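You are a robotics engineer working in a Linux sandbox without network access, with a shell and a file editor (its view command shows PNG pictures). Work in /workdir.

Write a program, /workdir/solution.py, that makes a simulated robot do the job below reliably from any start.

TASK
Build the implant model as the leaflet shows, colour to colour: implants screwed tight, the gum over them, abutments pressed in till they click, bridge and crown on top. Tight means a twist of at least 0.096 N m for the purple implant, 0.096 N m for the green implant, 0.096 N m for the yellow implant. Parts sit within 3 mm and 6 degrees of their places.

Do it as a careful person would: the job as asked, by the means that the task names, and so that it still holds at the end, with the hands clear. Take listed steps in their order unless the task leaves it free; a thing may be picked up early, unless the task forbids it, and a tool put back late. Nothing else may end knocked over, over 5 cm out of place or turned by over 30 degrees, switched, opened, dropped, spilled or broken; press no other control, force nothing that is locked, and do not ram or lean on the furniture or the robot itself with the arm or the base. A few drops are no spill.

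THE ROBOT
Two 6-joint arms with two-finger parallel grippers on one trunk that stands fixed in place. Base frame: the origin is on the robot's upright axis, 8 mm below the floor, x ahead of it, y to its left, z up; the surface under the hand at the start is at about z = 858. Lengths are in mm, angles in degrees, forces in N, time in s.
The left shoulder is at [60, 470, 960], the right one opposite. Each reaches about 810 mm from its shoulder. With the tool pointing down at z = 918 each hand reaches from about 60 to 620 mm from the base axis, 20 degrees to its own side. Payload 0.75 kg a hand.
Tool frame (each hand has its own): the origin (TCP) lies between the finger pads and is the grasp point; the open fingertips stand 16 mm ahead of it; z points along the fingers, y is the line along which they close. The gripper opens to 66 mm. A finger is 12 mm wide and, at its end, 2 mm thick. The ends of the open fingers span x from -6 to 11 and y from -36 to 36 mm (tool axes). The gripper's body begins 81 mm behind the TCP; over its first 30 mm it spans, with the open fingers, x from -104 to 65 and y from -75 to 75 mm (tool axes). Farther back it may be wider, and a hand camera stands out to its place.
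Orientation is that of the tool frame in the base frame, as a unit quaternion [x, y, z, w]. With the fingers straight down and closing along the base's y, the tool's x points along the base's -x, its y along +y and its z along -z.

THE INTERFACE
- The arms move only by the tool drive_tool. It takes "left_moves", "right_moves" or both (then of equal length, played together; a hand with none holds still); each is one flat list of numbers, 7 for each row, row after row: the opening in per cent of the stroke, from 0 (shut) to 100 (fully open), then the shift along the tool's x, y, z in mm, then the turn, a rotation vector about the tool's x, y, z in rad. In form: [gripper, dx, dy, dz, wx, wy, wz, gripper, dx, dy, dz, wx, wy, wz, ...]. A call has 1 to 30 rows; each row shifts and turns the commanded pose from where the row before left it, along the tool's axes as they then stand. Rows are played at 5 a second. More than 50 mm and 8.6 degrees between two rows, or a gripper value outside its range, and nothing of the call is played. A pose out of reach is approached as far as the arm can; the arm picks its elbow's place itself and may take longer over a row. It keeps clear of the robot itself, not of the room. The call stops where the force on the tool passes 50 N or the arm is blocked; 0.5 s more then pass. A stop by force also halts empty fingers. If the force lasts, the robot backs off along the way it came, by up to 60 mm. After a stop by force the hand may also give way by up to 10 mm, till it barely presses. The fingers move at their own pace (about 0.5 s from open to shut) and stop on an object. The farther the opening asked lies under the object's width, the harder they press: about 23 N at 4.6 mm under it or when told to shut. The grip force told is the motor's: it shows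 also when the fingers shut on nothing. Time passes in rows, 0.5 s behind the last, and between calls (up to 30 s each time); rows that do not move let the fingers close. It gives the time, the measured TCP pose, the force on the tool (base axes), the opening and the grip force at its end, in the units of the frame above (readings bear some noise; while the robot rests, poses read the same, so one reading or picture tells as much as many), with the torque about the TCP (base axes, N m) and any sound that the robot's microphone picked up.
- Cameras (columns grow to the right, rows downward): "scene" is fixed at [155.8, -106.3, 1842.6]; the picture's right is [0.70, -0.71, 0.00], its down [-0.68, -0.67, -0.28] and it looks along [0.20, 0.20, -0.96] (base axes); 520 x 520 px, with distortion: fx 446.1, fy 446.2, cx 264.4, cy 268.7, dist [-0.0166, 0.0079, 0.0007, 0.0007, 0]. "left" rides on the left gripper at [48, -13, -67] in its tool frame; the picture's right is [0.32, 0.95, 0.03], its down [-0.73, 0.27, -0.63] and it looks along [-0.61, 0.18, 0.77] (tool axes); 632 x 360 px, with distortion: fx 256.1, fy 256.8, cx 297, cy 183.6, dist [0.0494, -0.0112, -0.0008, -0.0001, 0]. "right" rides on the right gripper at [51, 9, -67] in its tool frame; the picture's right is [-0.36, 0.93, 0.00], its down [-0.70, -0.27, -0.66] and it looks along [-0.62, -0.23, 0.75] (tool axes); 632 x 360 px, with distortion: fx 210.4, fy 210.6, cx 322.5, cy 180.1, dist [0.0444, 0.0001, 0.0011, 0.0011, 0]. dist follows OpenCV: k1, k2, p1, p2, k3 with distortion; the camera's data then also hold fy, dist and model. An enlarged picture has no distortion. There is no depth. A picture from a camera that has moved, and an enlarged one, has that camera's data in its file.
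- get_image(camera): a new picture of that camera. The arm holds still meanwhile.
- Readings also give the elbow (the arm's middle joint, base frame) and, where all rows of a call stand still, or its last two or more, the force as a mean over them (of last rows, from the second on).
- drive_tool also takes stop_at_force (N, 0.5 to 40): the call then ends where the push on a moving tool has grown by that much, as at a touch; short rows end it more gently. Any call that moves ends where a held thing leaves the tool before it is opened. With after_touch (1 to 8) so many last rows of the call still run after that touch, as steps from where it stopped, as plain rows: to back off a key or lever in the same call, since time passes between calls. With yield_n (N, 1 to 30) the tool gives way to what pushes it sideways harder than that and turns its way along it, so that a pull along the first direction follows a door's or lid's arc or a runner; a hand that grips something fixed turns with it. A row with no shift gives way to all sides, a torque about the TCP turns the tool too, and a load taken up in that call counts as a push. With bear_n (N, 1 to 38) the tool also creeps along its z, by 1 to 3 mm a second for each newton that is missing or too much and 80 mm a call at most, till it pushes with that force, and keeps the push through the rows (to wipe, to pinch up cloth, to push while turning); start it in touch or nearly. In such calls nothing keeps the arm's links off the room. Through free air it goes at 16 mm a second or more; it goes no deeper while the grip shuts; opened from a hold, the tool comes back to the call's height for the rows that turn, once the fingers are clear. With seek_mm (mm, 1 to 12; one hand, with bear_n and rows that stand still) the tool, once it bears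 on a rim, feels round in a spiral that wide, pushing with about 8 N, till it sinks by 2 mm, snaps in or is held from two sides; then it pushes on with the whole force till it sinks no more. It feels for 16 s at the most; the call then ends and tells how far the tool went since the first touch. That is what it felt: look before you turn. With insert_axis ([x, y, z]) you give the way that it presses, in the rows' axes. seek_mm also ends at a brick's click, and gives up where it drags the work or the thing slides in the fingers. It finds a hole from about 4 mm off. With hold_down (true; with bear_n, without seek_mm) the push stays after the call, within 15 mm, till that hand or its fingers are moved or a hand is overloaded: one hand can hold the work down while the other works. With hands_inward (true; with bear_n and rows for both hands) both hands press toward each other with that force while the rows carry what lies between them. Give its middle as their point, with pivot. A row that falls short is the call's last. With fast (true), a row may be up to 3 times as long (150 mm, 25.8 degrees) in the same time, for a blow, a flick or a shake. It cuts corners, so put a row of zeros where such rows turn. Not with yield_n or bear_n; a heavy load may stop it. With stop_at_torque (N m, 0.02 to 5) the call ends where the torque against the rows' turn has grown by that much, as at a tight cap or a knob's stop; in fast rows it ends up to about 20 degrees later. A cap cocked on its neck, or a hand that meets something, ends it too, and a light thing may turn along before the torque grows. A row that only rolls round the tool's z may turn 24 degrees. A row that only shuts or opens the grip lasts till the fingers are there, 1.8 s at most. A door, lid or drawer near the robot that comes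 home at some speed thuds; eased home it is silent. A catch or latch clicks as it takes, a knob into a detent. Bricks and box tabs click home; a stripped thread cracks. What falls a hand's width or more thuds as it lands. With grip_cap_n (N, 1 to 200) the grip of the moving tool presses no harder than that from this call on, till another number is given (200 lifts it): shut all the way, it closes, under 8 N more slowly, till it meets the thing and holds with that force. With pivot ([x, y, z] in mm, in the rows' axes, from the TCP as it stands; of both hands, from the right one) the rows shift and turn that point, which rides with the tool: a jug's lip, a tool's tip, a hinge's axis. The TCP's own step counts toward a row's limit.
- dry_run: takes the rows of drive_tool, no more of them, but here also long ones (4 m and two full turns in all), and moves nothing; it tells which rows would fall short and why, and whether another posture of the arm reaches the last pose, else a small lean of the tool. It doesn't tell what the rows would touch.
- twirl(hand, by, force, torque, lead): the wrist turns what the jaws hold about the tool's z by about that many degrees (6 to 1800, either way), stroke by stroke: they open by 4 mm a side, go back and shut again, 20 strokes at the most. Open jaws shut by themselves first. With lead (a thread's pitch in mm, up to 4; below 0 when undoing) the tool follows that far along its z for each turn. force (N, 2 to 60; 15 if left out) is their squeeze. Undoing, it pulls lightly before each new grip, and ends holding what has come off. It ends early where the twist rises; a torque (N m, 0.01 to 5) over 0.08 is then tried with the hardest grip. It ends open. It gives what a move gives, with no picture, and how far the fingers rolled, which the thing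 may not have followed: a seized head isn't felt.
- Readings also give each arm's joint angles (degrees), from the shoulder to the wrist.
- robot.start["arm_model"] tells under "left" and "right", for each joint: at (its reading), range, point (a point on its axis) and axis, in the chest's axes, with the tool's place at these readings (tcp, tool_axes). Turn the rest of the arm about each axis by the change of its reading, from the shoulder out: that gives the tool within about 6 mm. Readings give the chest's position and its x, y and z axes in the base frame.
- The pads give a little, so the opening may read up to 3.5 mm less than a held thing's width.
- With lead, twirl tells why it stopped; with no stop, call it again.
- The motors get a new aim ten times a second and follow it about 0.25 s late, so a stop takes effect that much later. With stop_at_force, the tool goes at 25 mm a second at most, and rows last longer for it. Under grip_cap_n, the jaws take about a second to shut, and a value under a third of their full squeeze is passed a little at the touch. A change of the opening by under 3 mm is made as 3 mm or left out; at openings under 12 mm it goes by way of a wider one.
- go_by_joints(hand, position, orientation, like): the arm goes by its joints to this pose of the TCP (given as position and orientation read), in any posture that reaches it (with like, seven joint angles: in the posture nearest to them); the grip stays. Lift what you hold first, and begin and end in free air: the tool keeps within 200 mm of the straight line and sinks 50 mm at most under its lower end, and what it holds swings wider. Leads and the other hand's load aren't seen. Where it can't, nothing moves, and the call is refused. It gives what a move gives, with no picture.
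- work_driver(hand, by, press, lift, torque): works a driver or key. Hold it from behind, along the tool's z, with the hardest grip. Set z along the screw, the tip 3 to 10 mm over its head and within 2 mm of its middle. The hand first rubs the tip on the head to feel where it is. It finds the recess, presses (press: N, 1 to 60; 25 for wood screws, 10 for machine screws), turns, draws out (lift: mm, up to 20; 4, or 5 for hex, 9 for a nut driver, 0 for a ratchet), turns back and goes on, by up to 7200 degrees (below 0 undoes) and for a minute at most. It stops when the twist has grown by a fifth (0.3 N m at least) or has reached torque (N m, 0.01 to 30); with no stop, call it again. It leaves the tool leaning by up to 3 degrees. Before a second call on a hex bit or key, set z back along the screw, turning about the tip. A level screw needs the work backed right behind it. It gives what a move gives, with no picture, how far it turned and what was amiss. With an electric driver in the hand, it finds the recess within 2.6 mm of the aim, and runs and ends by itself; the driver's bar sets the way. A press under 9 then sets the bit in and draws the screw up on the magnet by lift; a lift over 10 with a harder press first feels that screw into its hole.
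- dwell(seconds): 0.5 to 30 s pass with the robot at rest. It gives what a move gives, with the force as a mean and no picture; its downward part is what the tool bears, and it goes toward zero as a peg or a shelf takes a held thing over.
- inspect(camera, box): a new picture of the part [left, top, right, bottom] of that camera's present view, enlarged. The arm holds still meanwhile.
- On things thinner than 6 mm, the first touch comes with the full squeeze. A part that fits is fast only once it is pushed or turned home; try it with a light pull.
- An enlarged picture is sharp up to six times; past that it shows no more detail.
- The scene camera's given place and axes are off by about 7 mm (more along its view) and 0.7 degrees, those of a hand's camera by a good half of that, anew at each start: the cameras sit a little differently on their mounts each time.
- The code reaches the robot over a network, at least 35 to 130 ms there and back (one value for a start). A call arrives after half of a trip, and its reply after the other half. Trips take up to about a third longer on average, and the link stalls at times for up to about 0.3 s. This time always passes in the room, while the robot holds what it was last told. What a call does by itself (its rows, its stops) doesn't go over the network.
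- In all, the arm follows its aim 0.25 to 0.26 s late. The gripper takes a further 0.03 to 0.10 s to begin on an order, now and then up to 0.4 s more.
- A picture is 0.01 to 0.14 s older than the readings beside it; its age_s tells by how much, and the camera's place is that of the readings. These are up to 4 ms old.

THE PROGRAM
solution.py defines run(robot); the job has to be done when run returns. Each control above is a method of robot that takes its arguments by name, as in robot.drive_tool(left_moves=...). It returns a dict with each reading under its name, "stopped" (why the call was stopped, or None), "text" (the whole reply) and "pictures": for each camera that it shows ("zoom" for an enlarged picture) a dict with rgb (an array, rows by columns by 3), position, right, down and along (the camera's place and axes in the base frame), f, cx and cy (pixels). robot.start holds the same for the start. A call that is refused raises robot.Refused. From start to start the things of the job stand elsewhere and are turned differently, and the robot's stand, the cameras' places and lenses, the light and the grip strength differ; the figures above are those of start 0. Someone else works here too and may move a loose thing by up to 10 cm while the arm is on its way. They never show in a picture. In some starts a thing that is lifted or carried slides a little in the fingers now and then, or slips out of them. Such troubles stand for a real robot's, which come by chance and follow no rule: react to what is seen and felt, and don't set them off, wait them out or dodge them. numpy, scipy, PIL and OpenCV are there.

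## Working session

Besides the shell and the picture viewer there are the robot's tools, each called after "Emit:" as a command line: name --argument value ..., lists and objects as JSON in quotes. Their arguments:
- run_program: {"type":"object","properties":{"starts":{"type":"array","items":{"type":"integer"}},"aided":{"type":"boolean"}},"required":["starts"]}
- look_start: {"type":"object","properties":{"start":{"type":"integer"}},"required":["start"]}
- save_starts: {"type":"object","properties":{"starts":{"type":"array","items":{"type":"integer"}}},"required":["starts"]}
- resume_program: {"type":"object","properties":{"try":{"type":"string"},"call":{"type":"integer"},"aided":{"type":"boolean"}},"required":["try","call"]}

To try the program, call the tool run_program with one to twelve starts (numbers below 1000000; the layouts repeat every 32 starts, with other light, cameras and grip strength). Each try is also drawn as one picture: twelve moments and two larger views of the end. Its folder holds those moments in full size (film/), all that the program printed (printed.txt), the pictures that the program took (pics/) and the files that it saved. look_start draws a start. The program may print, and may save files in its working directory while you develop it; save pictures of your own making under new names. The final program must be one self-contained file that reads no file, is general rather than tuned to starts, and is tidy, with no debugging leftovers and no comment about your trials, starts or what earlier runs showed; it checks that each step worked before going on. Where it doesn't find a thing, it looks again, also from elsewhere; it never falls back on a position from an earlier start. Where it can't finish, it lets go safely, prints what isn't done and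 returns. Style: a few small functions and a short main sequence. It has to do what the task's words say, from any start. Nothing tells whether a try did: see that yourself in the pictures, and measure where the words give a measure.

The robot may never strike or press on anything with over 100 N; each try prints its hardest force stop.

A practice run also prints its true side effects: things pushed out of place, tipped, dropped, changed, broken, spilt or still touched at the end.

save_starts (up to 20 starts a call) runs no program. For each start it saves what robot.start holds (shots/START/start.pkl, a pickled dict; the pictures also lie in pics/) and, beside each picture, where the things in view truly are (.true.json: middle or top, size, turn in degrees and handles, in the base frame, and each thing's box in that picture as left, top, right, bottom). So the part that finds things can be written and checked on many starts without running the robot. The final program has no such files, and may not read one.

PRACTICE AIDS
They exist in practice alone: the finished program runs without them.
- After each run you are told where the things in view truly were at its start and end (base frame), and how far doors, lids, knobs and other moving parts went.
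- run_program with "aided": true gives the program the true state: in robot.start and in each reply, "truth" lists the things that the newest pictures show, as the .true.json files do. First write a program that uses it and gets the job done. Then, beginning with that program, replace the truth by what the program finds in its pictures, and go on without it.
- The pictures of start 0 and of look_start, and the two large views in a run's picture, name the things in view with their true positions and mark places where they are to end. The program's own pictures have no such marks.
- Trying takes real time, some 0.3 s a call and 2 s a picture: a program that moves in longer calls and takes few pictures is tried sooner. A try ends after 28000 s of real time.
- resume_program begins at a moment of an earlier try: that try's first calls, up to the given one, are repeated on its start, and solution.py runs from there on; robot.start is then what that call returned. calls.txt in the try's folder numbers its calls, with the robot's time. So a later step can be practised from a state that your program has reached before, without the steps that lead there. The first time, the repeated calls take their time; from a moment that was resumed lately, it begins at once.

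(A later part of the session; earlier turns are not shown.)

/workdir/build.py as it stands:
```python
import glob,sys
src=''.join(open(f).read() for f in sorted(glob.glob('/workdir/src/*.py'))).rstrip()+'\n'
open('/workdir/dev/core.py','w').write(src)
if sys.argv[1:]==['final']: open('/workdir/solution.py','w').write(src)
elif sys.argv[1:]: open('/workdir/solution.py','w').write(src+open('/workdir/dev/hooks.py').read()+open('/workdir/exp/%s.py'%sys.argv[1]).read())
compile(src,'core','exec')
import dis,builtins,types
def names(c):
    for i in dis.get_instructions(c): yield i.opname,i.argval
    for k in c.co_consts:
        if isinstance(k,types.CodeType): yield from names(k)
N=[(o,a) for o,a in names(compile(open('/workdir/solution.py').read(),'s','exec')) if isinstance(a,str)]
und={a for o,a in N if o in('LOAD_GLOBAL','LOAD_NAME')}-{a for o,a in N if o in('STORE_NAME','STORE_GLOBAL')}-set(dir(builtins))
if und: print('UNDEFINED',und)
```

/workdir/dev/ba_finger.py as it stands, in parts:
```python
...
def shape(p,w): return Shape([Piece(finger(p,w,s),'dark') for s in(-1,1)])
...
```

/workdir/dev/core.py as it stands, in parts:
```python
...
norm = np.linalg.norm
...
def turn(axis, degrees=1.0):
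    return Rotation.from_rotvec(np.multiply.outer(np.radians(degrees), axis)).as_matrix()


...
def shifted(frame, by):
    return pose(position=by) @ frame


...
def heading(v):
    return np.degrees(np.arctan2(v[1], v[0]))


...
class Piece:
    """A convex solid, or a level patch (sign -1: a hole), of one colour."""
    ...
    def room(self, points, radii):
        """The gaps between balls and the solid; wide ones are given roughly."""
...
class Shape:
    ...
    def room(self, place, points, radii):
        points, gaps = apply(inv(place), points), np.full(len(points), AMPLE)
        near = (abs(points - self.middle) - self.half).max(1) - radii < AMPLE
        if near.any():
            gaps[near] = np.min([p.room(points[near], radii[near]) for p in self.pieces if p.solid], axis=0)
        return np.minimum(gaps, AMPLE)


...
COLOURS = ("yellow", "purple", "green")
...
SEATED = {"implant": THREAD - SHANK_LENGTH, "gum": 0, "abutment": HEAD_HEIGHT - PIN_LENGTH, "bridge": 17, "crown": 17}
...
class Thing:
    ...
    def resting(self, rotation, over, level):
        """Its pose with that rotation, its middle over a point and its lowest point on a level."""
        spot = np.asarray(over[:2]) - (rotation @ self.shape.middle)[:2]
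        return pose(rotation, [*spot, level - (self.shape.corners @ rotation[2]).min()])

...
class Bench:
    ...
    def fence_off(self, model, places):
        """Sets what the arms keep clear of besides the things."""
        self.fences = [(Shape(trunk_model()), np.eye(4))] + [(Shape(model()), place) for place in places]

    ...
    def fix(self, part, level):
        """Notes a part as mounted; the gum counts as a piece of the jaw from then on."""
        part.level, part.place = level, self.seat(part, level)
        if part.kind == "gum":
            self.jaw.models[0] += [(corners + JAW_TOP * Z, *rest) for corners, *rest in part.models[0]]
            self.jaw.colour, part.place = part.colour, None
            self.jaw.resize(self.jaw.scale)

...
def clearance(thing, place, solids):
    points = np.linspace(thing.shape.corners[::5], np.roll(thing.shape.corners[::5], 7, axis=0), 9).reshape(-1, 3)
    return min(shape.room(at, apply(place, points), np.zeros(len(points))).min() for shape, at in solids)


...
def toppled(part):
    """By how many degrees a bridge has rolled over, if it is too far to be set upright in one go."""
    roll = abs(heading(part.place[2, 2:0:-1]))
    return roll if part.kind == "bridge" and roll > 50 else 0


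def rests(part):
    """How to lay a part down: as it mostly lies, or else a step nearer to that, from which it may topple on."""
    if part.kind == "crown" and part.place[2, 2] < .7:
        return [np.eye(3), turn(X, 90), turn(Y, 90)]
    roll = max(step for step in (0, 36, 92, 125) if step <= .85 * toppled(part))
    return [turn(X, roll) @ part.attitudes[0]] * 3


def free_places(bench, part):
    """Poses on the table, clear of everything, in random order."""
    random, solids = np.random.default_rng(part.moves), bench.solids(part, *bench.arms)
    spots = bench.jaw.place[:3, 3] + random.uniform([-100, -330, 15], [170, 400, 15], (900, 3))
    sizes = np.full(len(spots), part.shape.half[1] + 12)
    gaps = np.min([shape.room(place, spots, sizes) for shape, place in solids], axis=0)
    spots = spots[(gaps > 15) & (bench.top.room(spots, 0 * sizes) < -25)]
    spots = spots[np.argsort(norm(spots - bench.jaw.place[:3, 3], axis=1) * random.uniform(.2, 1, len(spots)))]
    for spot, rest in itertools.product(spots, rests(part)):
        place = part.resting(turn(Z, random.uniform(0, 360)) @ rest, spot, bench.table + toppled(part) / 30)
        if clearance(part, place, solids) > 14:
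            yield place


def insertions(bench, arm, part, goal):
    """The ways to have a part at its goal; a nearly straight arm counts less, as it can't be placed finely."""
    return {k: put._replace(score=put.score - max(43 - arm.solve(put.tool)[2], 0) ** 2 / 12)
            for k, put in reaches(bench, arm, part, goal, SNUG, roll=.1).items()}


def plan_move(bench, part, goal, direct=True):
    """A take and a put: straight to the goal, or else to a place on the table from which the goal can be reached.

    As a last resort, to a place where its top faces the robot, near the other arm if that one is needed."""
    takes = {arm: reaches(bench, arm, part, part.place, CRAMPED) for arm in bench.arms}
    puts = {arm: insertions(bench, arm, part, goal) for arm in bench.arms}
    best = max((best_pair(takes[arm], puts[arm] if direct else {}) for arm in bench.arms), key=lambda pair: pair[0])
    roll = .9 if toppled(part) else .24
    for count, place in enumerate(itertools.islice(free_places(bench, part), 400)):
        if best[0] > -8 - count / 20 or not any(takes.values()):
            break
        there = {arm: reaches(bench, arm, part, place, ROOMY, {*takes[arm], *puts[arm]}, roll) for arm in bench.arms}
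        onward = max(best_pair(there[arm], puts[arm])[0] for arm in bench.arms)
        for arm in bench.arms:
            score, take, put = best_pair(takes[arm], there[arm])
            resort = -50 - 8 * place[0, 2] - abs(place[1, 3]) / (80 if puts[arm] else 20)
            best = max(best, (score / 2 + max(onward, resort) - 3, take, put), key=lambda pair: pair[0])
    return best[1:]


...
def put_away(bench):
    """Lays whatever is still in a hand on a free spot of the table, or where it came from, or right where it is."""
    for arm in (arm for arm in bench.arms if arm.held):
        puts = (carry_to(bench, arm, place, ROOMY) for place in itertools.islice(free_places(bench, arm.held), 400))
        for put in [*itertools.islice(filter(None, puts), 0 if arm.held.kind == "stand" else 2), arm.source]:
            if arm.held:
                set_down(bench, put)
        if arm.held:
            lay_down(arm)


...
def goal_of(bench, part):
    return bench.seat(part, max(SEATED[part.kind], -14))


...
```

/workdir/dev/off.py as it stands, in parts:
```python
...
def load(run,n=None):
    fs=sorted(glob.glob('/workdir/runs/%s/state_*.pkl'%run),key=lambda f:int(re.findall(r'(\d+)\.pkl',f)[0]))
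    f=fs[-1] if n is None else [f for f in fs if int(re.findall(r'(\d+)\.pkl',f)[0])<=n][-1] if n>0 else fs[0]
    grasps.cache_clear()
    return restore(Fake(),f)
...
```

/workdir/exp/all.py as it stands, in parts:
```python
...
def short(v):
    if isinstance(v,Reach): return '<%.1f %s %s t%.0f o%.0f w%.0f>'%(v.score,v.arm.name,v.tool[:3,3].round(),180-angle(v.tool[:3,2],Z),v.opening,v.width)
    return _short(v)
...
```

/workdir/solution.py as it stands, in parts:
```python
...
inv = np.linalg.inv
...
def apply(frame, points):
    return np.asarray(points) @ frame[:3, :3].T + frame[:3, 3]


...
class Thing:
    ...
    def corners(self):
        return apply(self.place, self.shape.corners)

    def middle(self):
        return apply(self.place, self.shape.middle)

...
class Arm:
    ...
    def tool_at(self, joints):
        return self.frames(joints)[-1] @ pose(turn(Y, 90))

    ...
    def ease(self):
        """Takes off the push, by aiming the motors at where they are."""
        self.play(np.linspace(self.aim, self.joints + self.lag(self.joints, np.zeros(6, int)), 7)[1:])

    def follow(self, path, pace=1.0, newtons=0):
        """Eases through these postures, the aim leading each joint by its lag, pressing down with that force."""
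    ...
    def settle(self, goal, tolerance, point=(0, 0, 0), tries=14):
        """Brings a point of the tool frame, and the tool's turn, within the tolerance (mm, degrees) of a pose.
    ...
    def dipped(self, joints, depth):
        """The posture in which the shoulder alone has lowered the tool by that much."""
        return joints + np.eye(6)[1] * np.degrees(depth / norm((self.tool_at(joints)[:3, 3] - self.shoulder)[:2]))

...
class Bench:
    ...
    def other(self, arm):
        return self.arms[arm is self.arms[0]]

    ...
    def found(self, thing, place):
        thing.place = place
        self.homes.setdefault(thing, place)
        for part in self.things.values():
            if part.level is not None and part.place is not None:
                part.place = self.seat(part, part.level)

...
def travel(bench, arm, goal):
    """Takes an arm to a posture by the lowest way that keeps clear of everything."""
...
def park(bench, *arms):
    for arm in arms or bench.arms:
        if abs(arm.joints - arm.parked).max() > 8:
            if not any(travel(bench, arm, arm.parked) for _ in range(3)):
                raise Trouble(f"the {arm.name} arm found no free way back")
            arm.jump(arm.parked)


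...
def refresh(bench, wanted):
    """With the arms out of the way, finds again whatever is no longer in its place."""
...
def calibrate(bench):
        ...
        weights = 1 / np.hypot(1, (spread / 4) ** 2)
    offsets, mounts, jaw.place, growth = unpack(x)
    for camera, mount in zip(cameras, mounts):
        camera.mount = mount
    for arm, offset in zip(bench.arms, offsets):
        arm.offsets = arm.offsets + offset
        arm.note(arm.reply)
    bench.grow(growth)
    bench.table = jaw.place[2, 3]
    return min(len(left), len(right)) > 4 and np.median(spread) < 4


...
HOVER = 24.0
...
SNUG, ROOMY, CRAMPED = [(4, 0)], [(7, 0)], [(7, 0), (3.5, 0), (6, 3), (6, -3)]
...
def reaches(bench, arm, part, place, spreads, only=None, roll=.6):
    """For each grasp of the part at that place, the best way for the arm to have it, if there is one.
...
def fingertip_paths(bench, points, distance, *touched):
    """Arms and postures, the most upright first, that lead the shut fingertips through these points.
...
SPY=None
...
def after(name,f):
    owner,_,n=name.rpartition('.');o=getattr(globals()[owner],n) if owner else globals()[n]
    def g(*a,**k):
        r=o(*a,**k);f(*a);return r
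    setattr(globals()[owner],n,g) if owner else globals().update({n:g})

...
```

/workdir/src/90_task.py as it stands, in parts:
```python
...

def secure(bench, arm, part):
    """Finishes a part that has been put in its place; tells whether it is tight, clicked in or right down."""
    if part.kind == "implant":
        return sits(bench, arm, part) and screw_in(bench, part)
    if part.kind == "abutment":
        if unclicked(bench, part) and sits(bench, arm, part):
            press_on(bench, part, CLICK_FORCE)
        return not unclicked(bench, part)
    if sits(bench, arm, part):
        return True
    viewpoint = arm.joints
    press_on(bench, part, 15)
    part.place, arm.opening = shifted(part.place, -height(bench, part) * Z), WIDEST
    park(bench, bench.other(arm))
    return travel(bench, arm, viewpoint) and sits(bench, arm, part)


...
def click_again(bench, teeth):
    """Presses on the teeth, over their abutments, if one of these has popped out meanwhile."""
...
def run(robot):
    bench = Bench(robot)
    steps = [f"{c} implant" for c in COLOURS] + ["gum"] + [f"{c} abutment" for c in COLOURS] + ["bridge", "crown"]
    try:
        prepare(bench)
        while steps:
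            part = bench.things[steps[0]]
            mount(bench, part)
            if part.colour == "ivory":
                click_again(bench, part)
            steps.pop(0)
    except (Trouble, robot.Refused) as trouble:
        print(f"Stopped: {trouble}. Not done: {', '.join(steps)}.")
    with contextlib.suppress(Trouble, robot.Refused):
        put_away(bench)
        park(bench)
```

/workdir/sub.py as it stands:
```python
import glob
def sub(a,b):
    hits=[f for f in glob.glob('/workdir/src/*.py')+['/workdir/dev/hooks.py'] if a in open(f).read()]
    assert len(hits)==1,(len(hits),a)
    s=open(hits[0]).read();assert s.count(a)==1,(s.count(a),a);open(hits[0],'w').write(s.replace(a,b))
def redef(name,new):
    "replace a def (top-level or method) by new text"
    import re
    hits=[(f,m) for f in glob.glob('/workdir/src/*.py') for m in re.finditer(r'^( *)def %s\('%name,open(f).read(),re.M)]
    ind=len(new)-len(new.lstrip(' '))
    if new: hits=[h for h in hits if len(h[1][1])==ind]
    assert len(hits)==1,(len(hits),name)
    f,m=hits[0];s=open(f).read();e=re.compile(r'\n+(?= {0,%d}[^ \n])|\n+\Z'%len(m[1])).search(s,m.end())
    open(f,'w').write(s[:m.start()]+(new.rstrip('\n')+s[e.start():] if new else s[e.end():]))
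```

View /workdir/tmp/top.png

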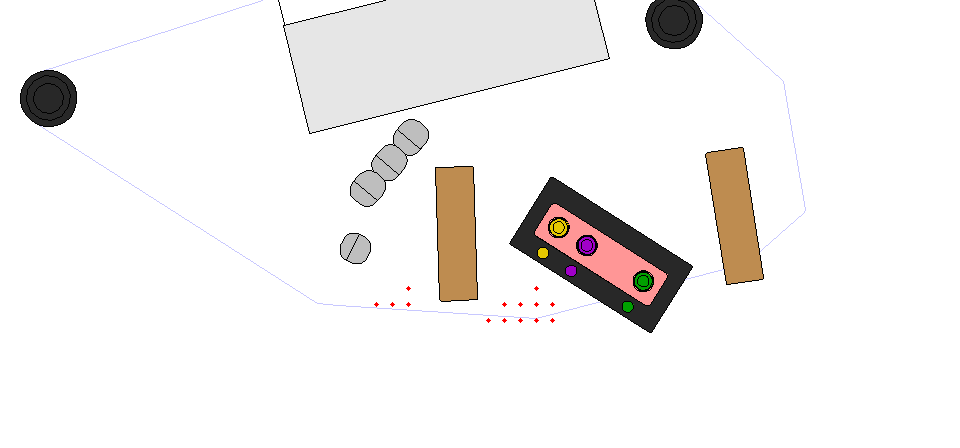

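```bash
cd /workdir; nproc; cat > dev/chain.py <<'EOF'
"offline: ideal execution of plan chains on shifted layouts"
from off import *
import multiprocessing as mp
def case(a):
    run,seed,names=a
    rng=np.random.default_rng(seed);b=load(run,0)
    to=np.r_[rng.uniform(465,505),rng.choice([rng.uniform(-155,-70),rng.uniform(-70,70)]),b.table];d=to-b.jaw.place[:3,3];d[2]=0
    for t in b.things.values():
        if t.place is not None: t.place=shifted(t.place,d)
    b.homes={t:t.place for t in b.things.values()};b.top=Piece(b.top.corners+d)
    b.fence_off(pole_model,[t.place for t in b.things.values() if t.kind=='lamp' and t.place is not None])
    out=[]
    for n in [f"{c} implant" for c in COLOURS] + ["gum"] + [f"{c} abutment" for c in COLOURS] + ["bridge", "crown"]:
        p=b.things[n];res='-'
        if p.place is not None and (not names or p.kind in names):
            for k in range(8):
                g=goal_of(b,p);take,put=plan_move(b,p,g)
                if take is None: res='n%d'%k;break
                if put.place is g: res=str(k);break
                p.place=put.place;p.moves+=1
            else: res='LOOP' if any(insertions(b,a,p,g) for a in b.arms) else 'NOPUT'
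        out.append(res);b.fix(p,-30 if p.kind=='implant' else SEATED[p.kind])
    return '%s %d %s %.0f: %s'%(run[9:],seed,to[:2].round(),heading(b.jaw.place[:,0]),' '.join(out))
def go(cases):
    with mp.Pool(os.cpu_count()) as P:
        for r in P.imap(case,cases): print(r)
RUNS=[r.split('/')[-1] for r in sorted(glob.glob('/workdir/runs/05[02]_*'))]
EOF
cd dev; OMP_NUM_THREADS=1 timeout 570 python -u - <<'EOF'
from chain import *
go([(r,i,('bridge','crown','gum')) for i,r in enumerate(RUNS)])
EOF
```

```text
2
160 0 [ 490. -132.] -102: - - - 0 - - - 7 LOOP
161 1 [485. -50.] -92: - - - 0 - - - 0 0
163 2 [ 475. -130.] -83: - - - 0 - - - 1 n0
165 3 [468.  42.] -81: - - - 1 - - - 0 0
167 4 [503.  67.] -94: - - - 1 - - - 0 0
169 5 [497.   2.] -101: - - - 0 - - - 0 0
171 6 [487. -18.] -96: - - - 0 - - - 0 n0
172 7 [490.  39.] -93: - - - n0 - - - 0 0
176 8 [478. -25.] -97: - - - n0 - - - 0 0
179 9 [500.  14.] -85: - - - n1 - - - 0 0
180 10 [503.  46.] -84: - - - 1 - - - 0 0
181 11 [470.  14.] -104: - - - 0 - - - 1 0
200 12 [475. -75.] -84: - - - 0 - - - 1 0
202 13 [500.  44.] -93: - - - 1 - - - 0 0
203 14 [ 498. -124.] -96: - - - 0 - - - 2 1
204 15 [493. -86.] -93: - - - 0 - - - 2 0
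205 16 [488. -57.] -101: - - - 0 - - - 0 0
206 17 [499.   8.] -84: - - - n0 - - - 0 0
207 18 [481. -94.] -100: - - - 0 - - - LOOP 0
209 19 [482. -32.] -104: - - - 0 - - - 0 0
210 20 [ 476. -116.] -84: - - - 0 - - - 1 0
211 21 [ 496. -104.] -85: - - - 0 - - - 1 0
212 22 [ 480. -138.] -84: - - - 0 - - - 1 0
232 23 [493. -52.] -84: - - - 0 - - - 1 0
```

```bash
cd /workdir; python - <<'EOF'
from sub import *
redef('free_places','''def free_places(bench, part, tight=False):
    """Poses on the table, clear of everything, in random order; tight ones lie where both arms reach."""
    random, solids = np.random.default_rng(part.moves), bench.solids(part, *bench.arms)
    spots = bench.jaw.place[:3, 3] + random.uniform([-100, -330, 15], [170, 400, 15], (4000 if tight else 900, 3))
    inside, distance, reach = (6, 9, 690) if tight else (25, 14, np.inf)
    sizes = np.full(len(spots), part.shape.half[1] + distance - 2)
    gaps = np.min([shape.room(place, spots, sizes) for shape, place in solids], axis=0)
    farthest = np.max([norm(spots - arm.shoulder, axis=1) for arm in bench.arms], axis=0)
    spots = spots[(gaps > distance + 1) & (bench.top.room(spots, 0 * sizes) < -inside) & (farthest < reach)]
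    spots = spots[np.argsort(norm(spots - bench.jaw.place[:3, 3], axis=1) * random.uniform(.2, 1, len(spots)))]
    places = (part.resting(turn(Z, random.uniform(0, 360)) @ rest, spot, bench.table + toppled(part) / 30)
              for spot, rest in itertools.product(spots, rests(part)))
    yield from itertools.islice((place for place in places if clearance(part, place, solids) > distance), 400)
    if not tight and not part.round and part.place[2, 2] > .9:
        yield from free_places(bench, part, True)
''')
sub("enumerate(itertools.islice(free_places(bench, part), 400))","enumerate(free_places(bench, part))")
sub("for place in itertools.islice(free_places(bench, arm.held), 400))","for place in free_places(bench, arm.held))")
EOF
python build.py all; cd dev; OMP_NUM_THREADS=1 timeout 570 python -u - <<'EOF'
from chain import *
b=load('053_start200',1363);p=b.things['bridge']
for k in range(3):
    p.moves=k;t,u=plan_move(b,p,goal_of(b,p));print(u.score,short(u.place))
go([(r,i,('bridge','crown')) for i,r in enumerate(RUNS) if i in (0,2,14,15,18)]+[(r,i+50,('bridge','crown')) for i,r in enumerate(RUNS)])
EOF
```

```text
-2.136211909767324 [390.5 -19.7 842.2] t0.0/0 h47.6
-7.687950077818748 [396.8 -19.8 842.2] t0.0/0 h-135.2
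-1.268778478187152 [399.8 -23.2 842.2] t0.0/0 h63.7
160 0 [ 490. -132.] -102: - - - - - - - 2 2
163 2 [ 475. -130.] -83: - - - - - - - 1 n0
203 14 [ 498. -124.] -96: - - - - - - - 1 1
204 15 [493. -86.] -93: - - - - - - - 2 0
207 18 [481. -94.] -100: - - - - - - - 1 0
160 50 [496. -84.] -102: - - - - - - - 2 1
161 51 [ 503. -129.] -92: - - - - - - - 1 2
163 52 [490.   3.] -83: - - - - - - - 0 1
165 53 [465. -24.] -81: - - - - - - - 0 0
167 54 [474. -59.] -94: - - - - - - - 0 0
169 55 [498. -39.] -101: - - - - - - - 0 0
171 56 [494.  67.] -96: - - - - - - - 0 1
172 57 [492.  48.] -93: - - - - - - - 0 0
176 58 [477. -36.] -97: - - - - - - - 0 0
179 59 [489. -54.] -85: - - - - - - - 0 0
180 60 [478. -62.] -84: - - - - - - - 0 0
181 61 [480.  24.] -104: - - - - - - - 1 0
200 62 [489. -91.] -84: - - - - - - - 0 0
202 63 [487. -42.] -93: - - - - - - - 0 0
203 64 [ 503. -111.] -96: - - - - - - - 1 1
204 65 [467. -18.] -93: - - - - - - - 0 0
205 66 [502. -60.] -101: - - - - - - - 0 0
206 67 [482.   2.] -84: - - - - - - - 0 0
207 68 [484.  24.] -100: - - - - - - - 0 0
209 69 [ 488. -110.] -104: - - - - - - - 1 1
210 70 [480. -93.] -84: - - - - - - - 1 0
211 71 [ 475. -110.] -85: - - - - - - - 1 0
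212 72 [ 499. -154.] -84: - - - - - - - 1 1
232 73 [485. -32.] -84: - - - - - - - 0 0
```

```bash
cd /workdir; python - <<'EOF'
from sub import *
redef('shoves','''def push_path(bench, start, way, far, *touched):
    """An arm and its postures that set the fingertips down behind a point and push on that far, if there are any."""
    for arm, postures in fingertip_paths(bench, start + np.outer(np.linspace(-16, far, 9), way), 1, *touched):
        if bench.room(arm, np.linspace(postures[0], arm.dipped(postures[0], -HOVER), 4), 0)[0].min() > 2:
            return arm, postures
    return None


def shoves(bench, part):
    """Paths that push a part along or across its length, each with how well the part could then be grasped."""
    solids, along = bench.solids(part, *bench.arms), heading(part.place[:, 2 if part.round else 0])
    least = min(clearance(part, part.place, solids), 3) - 3
    for side, aslant, far in itertools.product(range(0, 360, 90), (0, -10, 10, -20, 20), (35, 70)):
        way = turn(Z, along + side + aslant)[:, 0]
        places = [shifted(part.place, way * far * share) for share in (.3, .6, 1)]
        on_table = bench.top.room((part.middle() + way * far)[None], np.zeros(1)) < -25
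        if not on_table or min(clearance(part, place, solids) for place in places) < least:
            continue
        rear = np.r_[part.middle()[:2], bench.table + 8] + way * np.min((part.corners() - part.middle()) @ way)
        if path := push_path(bench, rear, way, far, part):
            takes = [take for arm in bench.arms for take in reaches(bench, arm, part, places[-1], ROOMY).values()]
            yield max((take.score for take in takes), default=-50) - far / 20 - abs(aslant) / 10, path
''')
redef('shove','''def push_along(bench, arm, postures):
    park(bench, bench.other(arm))
    arm.opening, above = 0, arm.dipped(postures[0], -HOVER)
    if travel(bench, arm, above):
        arm.settle(arm.tool_at(above), [1, 1, 2, 3, 3, 5], 16 * Z)
        arm.follow(postures, .15)
        arm.ease()
        arm.follow([postures[0], above], .3)


def shove(bench, part):
    """Pushes a part that can't be grasped where it lies to a better spot; tells whether there was a way to."""
    _, path = max(shoves(bench, part), key=lambda found: found[0], default=(0, None))
    if path:
        push_along(bench, *path)
        part.missed = []
    return bool(path)
''')
sub('''def secure(bench, arm, part):''','''def straighten(bench):
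    """Pushes an end of the jaw back if it has crept far off while an implant was turned."""
    jaw, home = bench.jaw, bench.homes[bench.jaw]
    model = [jaw] + [part for part in bench.things.values() if part.level is not None]
    for _ in range(4):
        refresh(bench, jaw)
        off, x = max(((apply(inv(jaw.place) @ home, x * X)[1], x) for x in (-70, 70)), key=lambda end: abs(end[0]))
        if abs(off) < 24 or clearance(jaw, home, bench.solids(*model)) < -4:
            break
        side = np.sign(off)
        if path := push_path(bench, apply(jaw.place, [x, -26 * side, 38]), side * jaw.place[:3, 1], abs(off), *model):
            push_along(bench, *path)


def secure(bench, arm, part):''')
sub('''            if part.colour == "ivory":
                click_again(bench, part)
            steps.pop(0)
''','''            steps.pop(0)
            if part.kind == "implant":
                straighten(bench)
            if part.colour == "ivory":
                click_again(bench, part)
''')
sub('''    bench.table = jaw.place[2, 3]
''','''    bench.table, bench.homes[jaw] = jaw.place[2, 3], jaw.place
''')
EOF
grep -n "def run" -A22 src/90_task.py; grep -q push_along exp/all.py || cat >> exp/all.py <<'EOF'
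after('push_along',lambda b,a,q:(print('  [%d] PUSHED'%SPY.n,a.name,a.tool_at(q[0])[:3,3],a.tool_at(q[-1])[:3,3],'jaw before',short(b.jaw.place))))
EOF
python build.py all; awk 'length>120' src/*.py; cat >> solution.py <<'EOF'

RESUME='/workdir/runs/052_start200/state_357.pkl'
EOF
```

```text
264:def run(robot):
265-    bench = Bench(robot)
266-    steps = [f"{c} implant" for c in COLOURS] + ["gum"] + [f"{c} abutment" for c in COLOURS] + ["bridge", "crown"]
267-    try:
268-        prepare(bench)
269-        while steps:
270-            part = bench.things[steps[0]]
271-            mount(bench, part)
272-            steps.pop(0)
273-            if part.kind == "implant":
274-                straighten(bench)
275-            if part.colour == "ivory":
276-                click_again(bench, part)
277-    except (Trouble, robot.Refused) as trouble:
278-        print(f"Stopped: {trouble}. Not done: {', '.join(steps)}.")
279-    with contextlib.suppress(Trouble, robot.Refused):
280-        put_away(bench)
281-        park(bench)
```

Emit:
resume_program --try "052_start200" --call 357 --aided true

```text
start 200: the program ran to its end; ended at 1763 s after 816 calls; force stops 0; side effects: none; picture: runs/055_start200/film.png
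truly, at the start (base frame, mm): gum mask middle [597.0, -315.0, 849.0], turned -170.0 degrees; single crown middle [467.0, 213.0, 858.0], turned -25.0 degrees; dental bridge middle [561.0, 291.0, 858.0], turned -71.0 degrees; purple implant middle [405.0, 240.0, 852.0], turned 163.0 degrees; green implant middle [403.0, -22.0, 852.0], turned -138.0 degrees; yellow implant middle [425.0, -81.0, 851.0], turned -24.0 degrees; green abutment middle [634.0, -250.0, 851.0], turned -130.0 degrees; yellow abutment middle [635.0, -55.0, 851.0], turned 73.0 degrees; purple abutment middle [468.0, -210.0, 851.0], turned -156.0 degrees; jawbone model middle [498.0, -85.0, 870.0], turned -84.0 degrees; implant stand middle [486.0, 84.0, 859.0], turned -87.0 degrees; abutment stand middle [534.0, -248.0, 851.0], turned -82.0 degrees
truly, at the end (base frame, mm): gum mask middle [485.0, -99.0, 906.0], turned -86.0 degrees; single crown middle [481.0, -37.0, 932.0], turned -85.0 degrees; dental bridge middle [487.0, -120.0, 932.0], turned -86.0 degrees; purple implant middle [484.0, -78.0, 890.0], turned -31.0 degrees; green abutment middle [490.0, -162.0, 919.0], turned -150.0 degrees; yellow abutment middle [481.0, -36.0, 919.0], turned -93.0 degrees
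truly, parts that move: end lamp swivel turns from -70 (shut) to 70 (open) degrees: 0 at the start, 0 to 0 on the way, 0 at the end; end lamp lower arm turns from -30 (shut) to 30 (open) degrees: 0 at the start, 0 to 0 on the way, 0 at the end; teaching lamp swivel turns from -70 (shut) to 70 (open) degrees: -0 at the start, -0 to -0 on the way, -0 at the end; syringe screw plunger turns from 0 (shut) to 360 (open) degrees: 0 at the start, 0 to 0 on the way, 0 at the end; syringe screw plunger turns from 0 (shut) to 360 (open) degrees: 0 at the start, 0 to 0 on the way, 0 at the end; syringe screw plunger turns from 0 (shut) to 360 (open) degrees: -0 at the start, -0 to -0 on the way, -0 at the end; syringe screw plunger turns from 0 (shut) to 360 (open) degrees: 0 at the start, 0 to 0 on the way, 0 at the end
VERDICT OK False
```

```bash
cd /workdir && ls && wc -l src/*.py && grep PUSHED runs/055_start200/out.txt
```

```text
build.py
dev
exp
mont.py
o.sh
pics
runs
s.sh
shots
solution.py
src
start0
sub.py
tmp
tools_montage.py
   70 src/10_geometry.py
   76 src/20_shapes.py
  258 src/30_vision.py
  142 src/40_things.py
  250 src/50_arm.py
  392 src/60_bench.py
  222 src/70_plan.py
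  250 src/80_handle.py
  281 src/90_task.py
 1941 total
  [597] PUSHED right [ 380.7 -111.2  896.7] [ 430.3 -166.3  896.5] jaw before [458.  -98.5 842.5] t0.2/-25 h-138.0
  [612] PUSHED right [560.6 -81.7 897.7] [490.2 -36.3 897.8] jaw before [ 486.4 -118.5  842.5] t0.1/35 h-122.8
  [629] PUSHED right [ 397.7 -159.2  896.8] [ 466.  -171.9  896.7] jaw before [ 448.7 -100.8  842.6] t0.2/42 h-100.5
```

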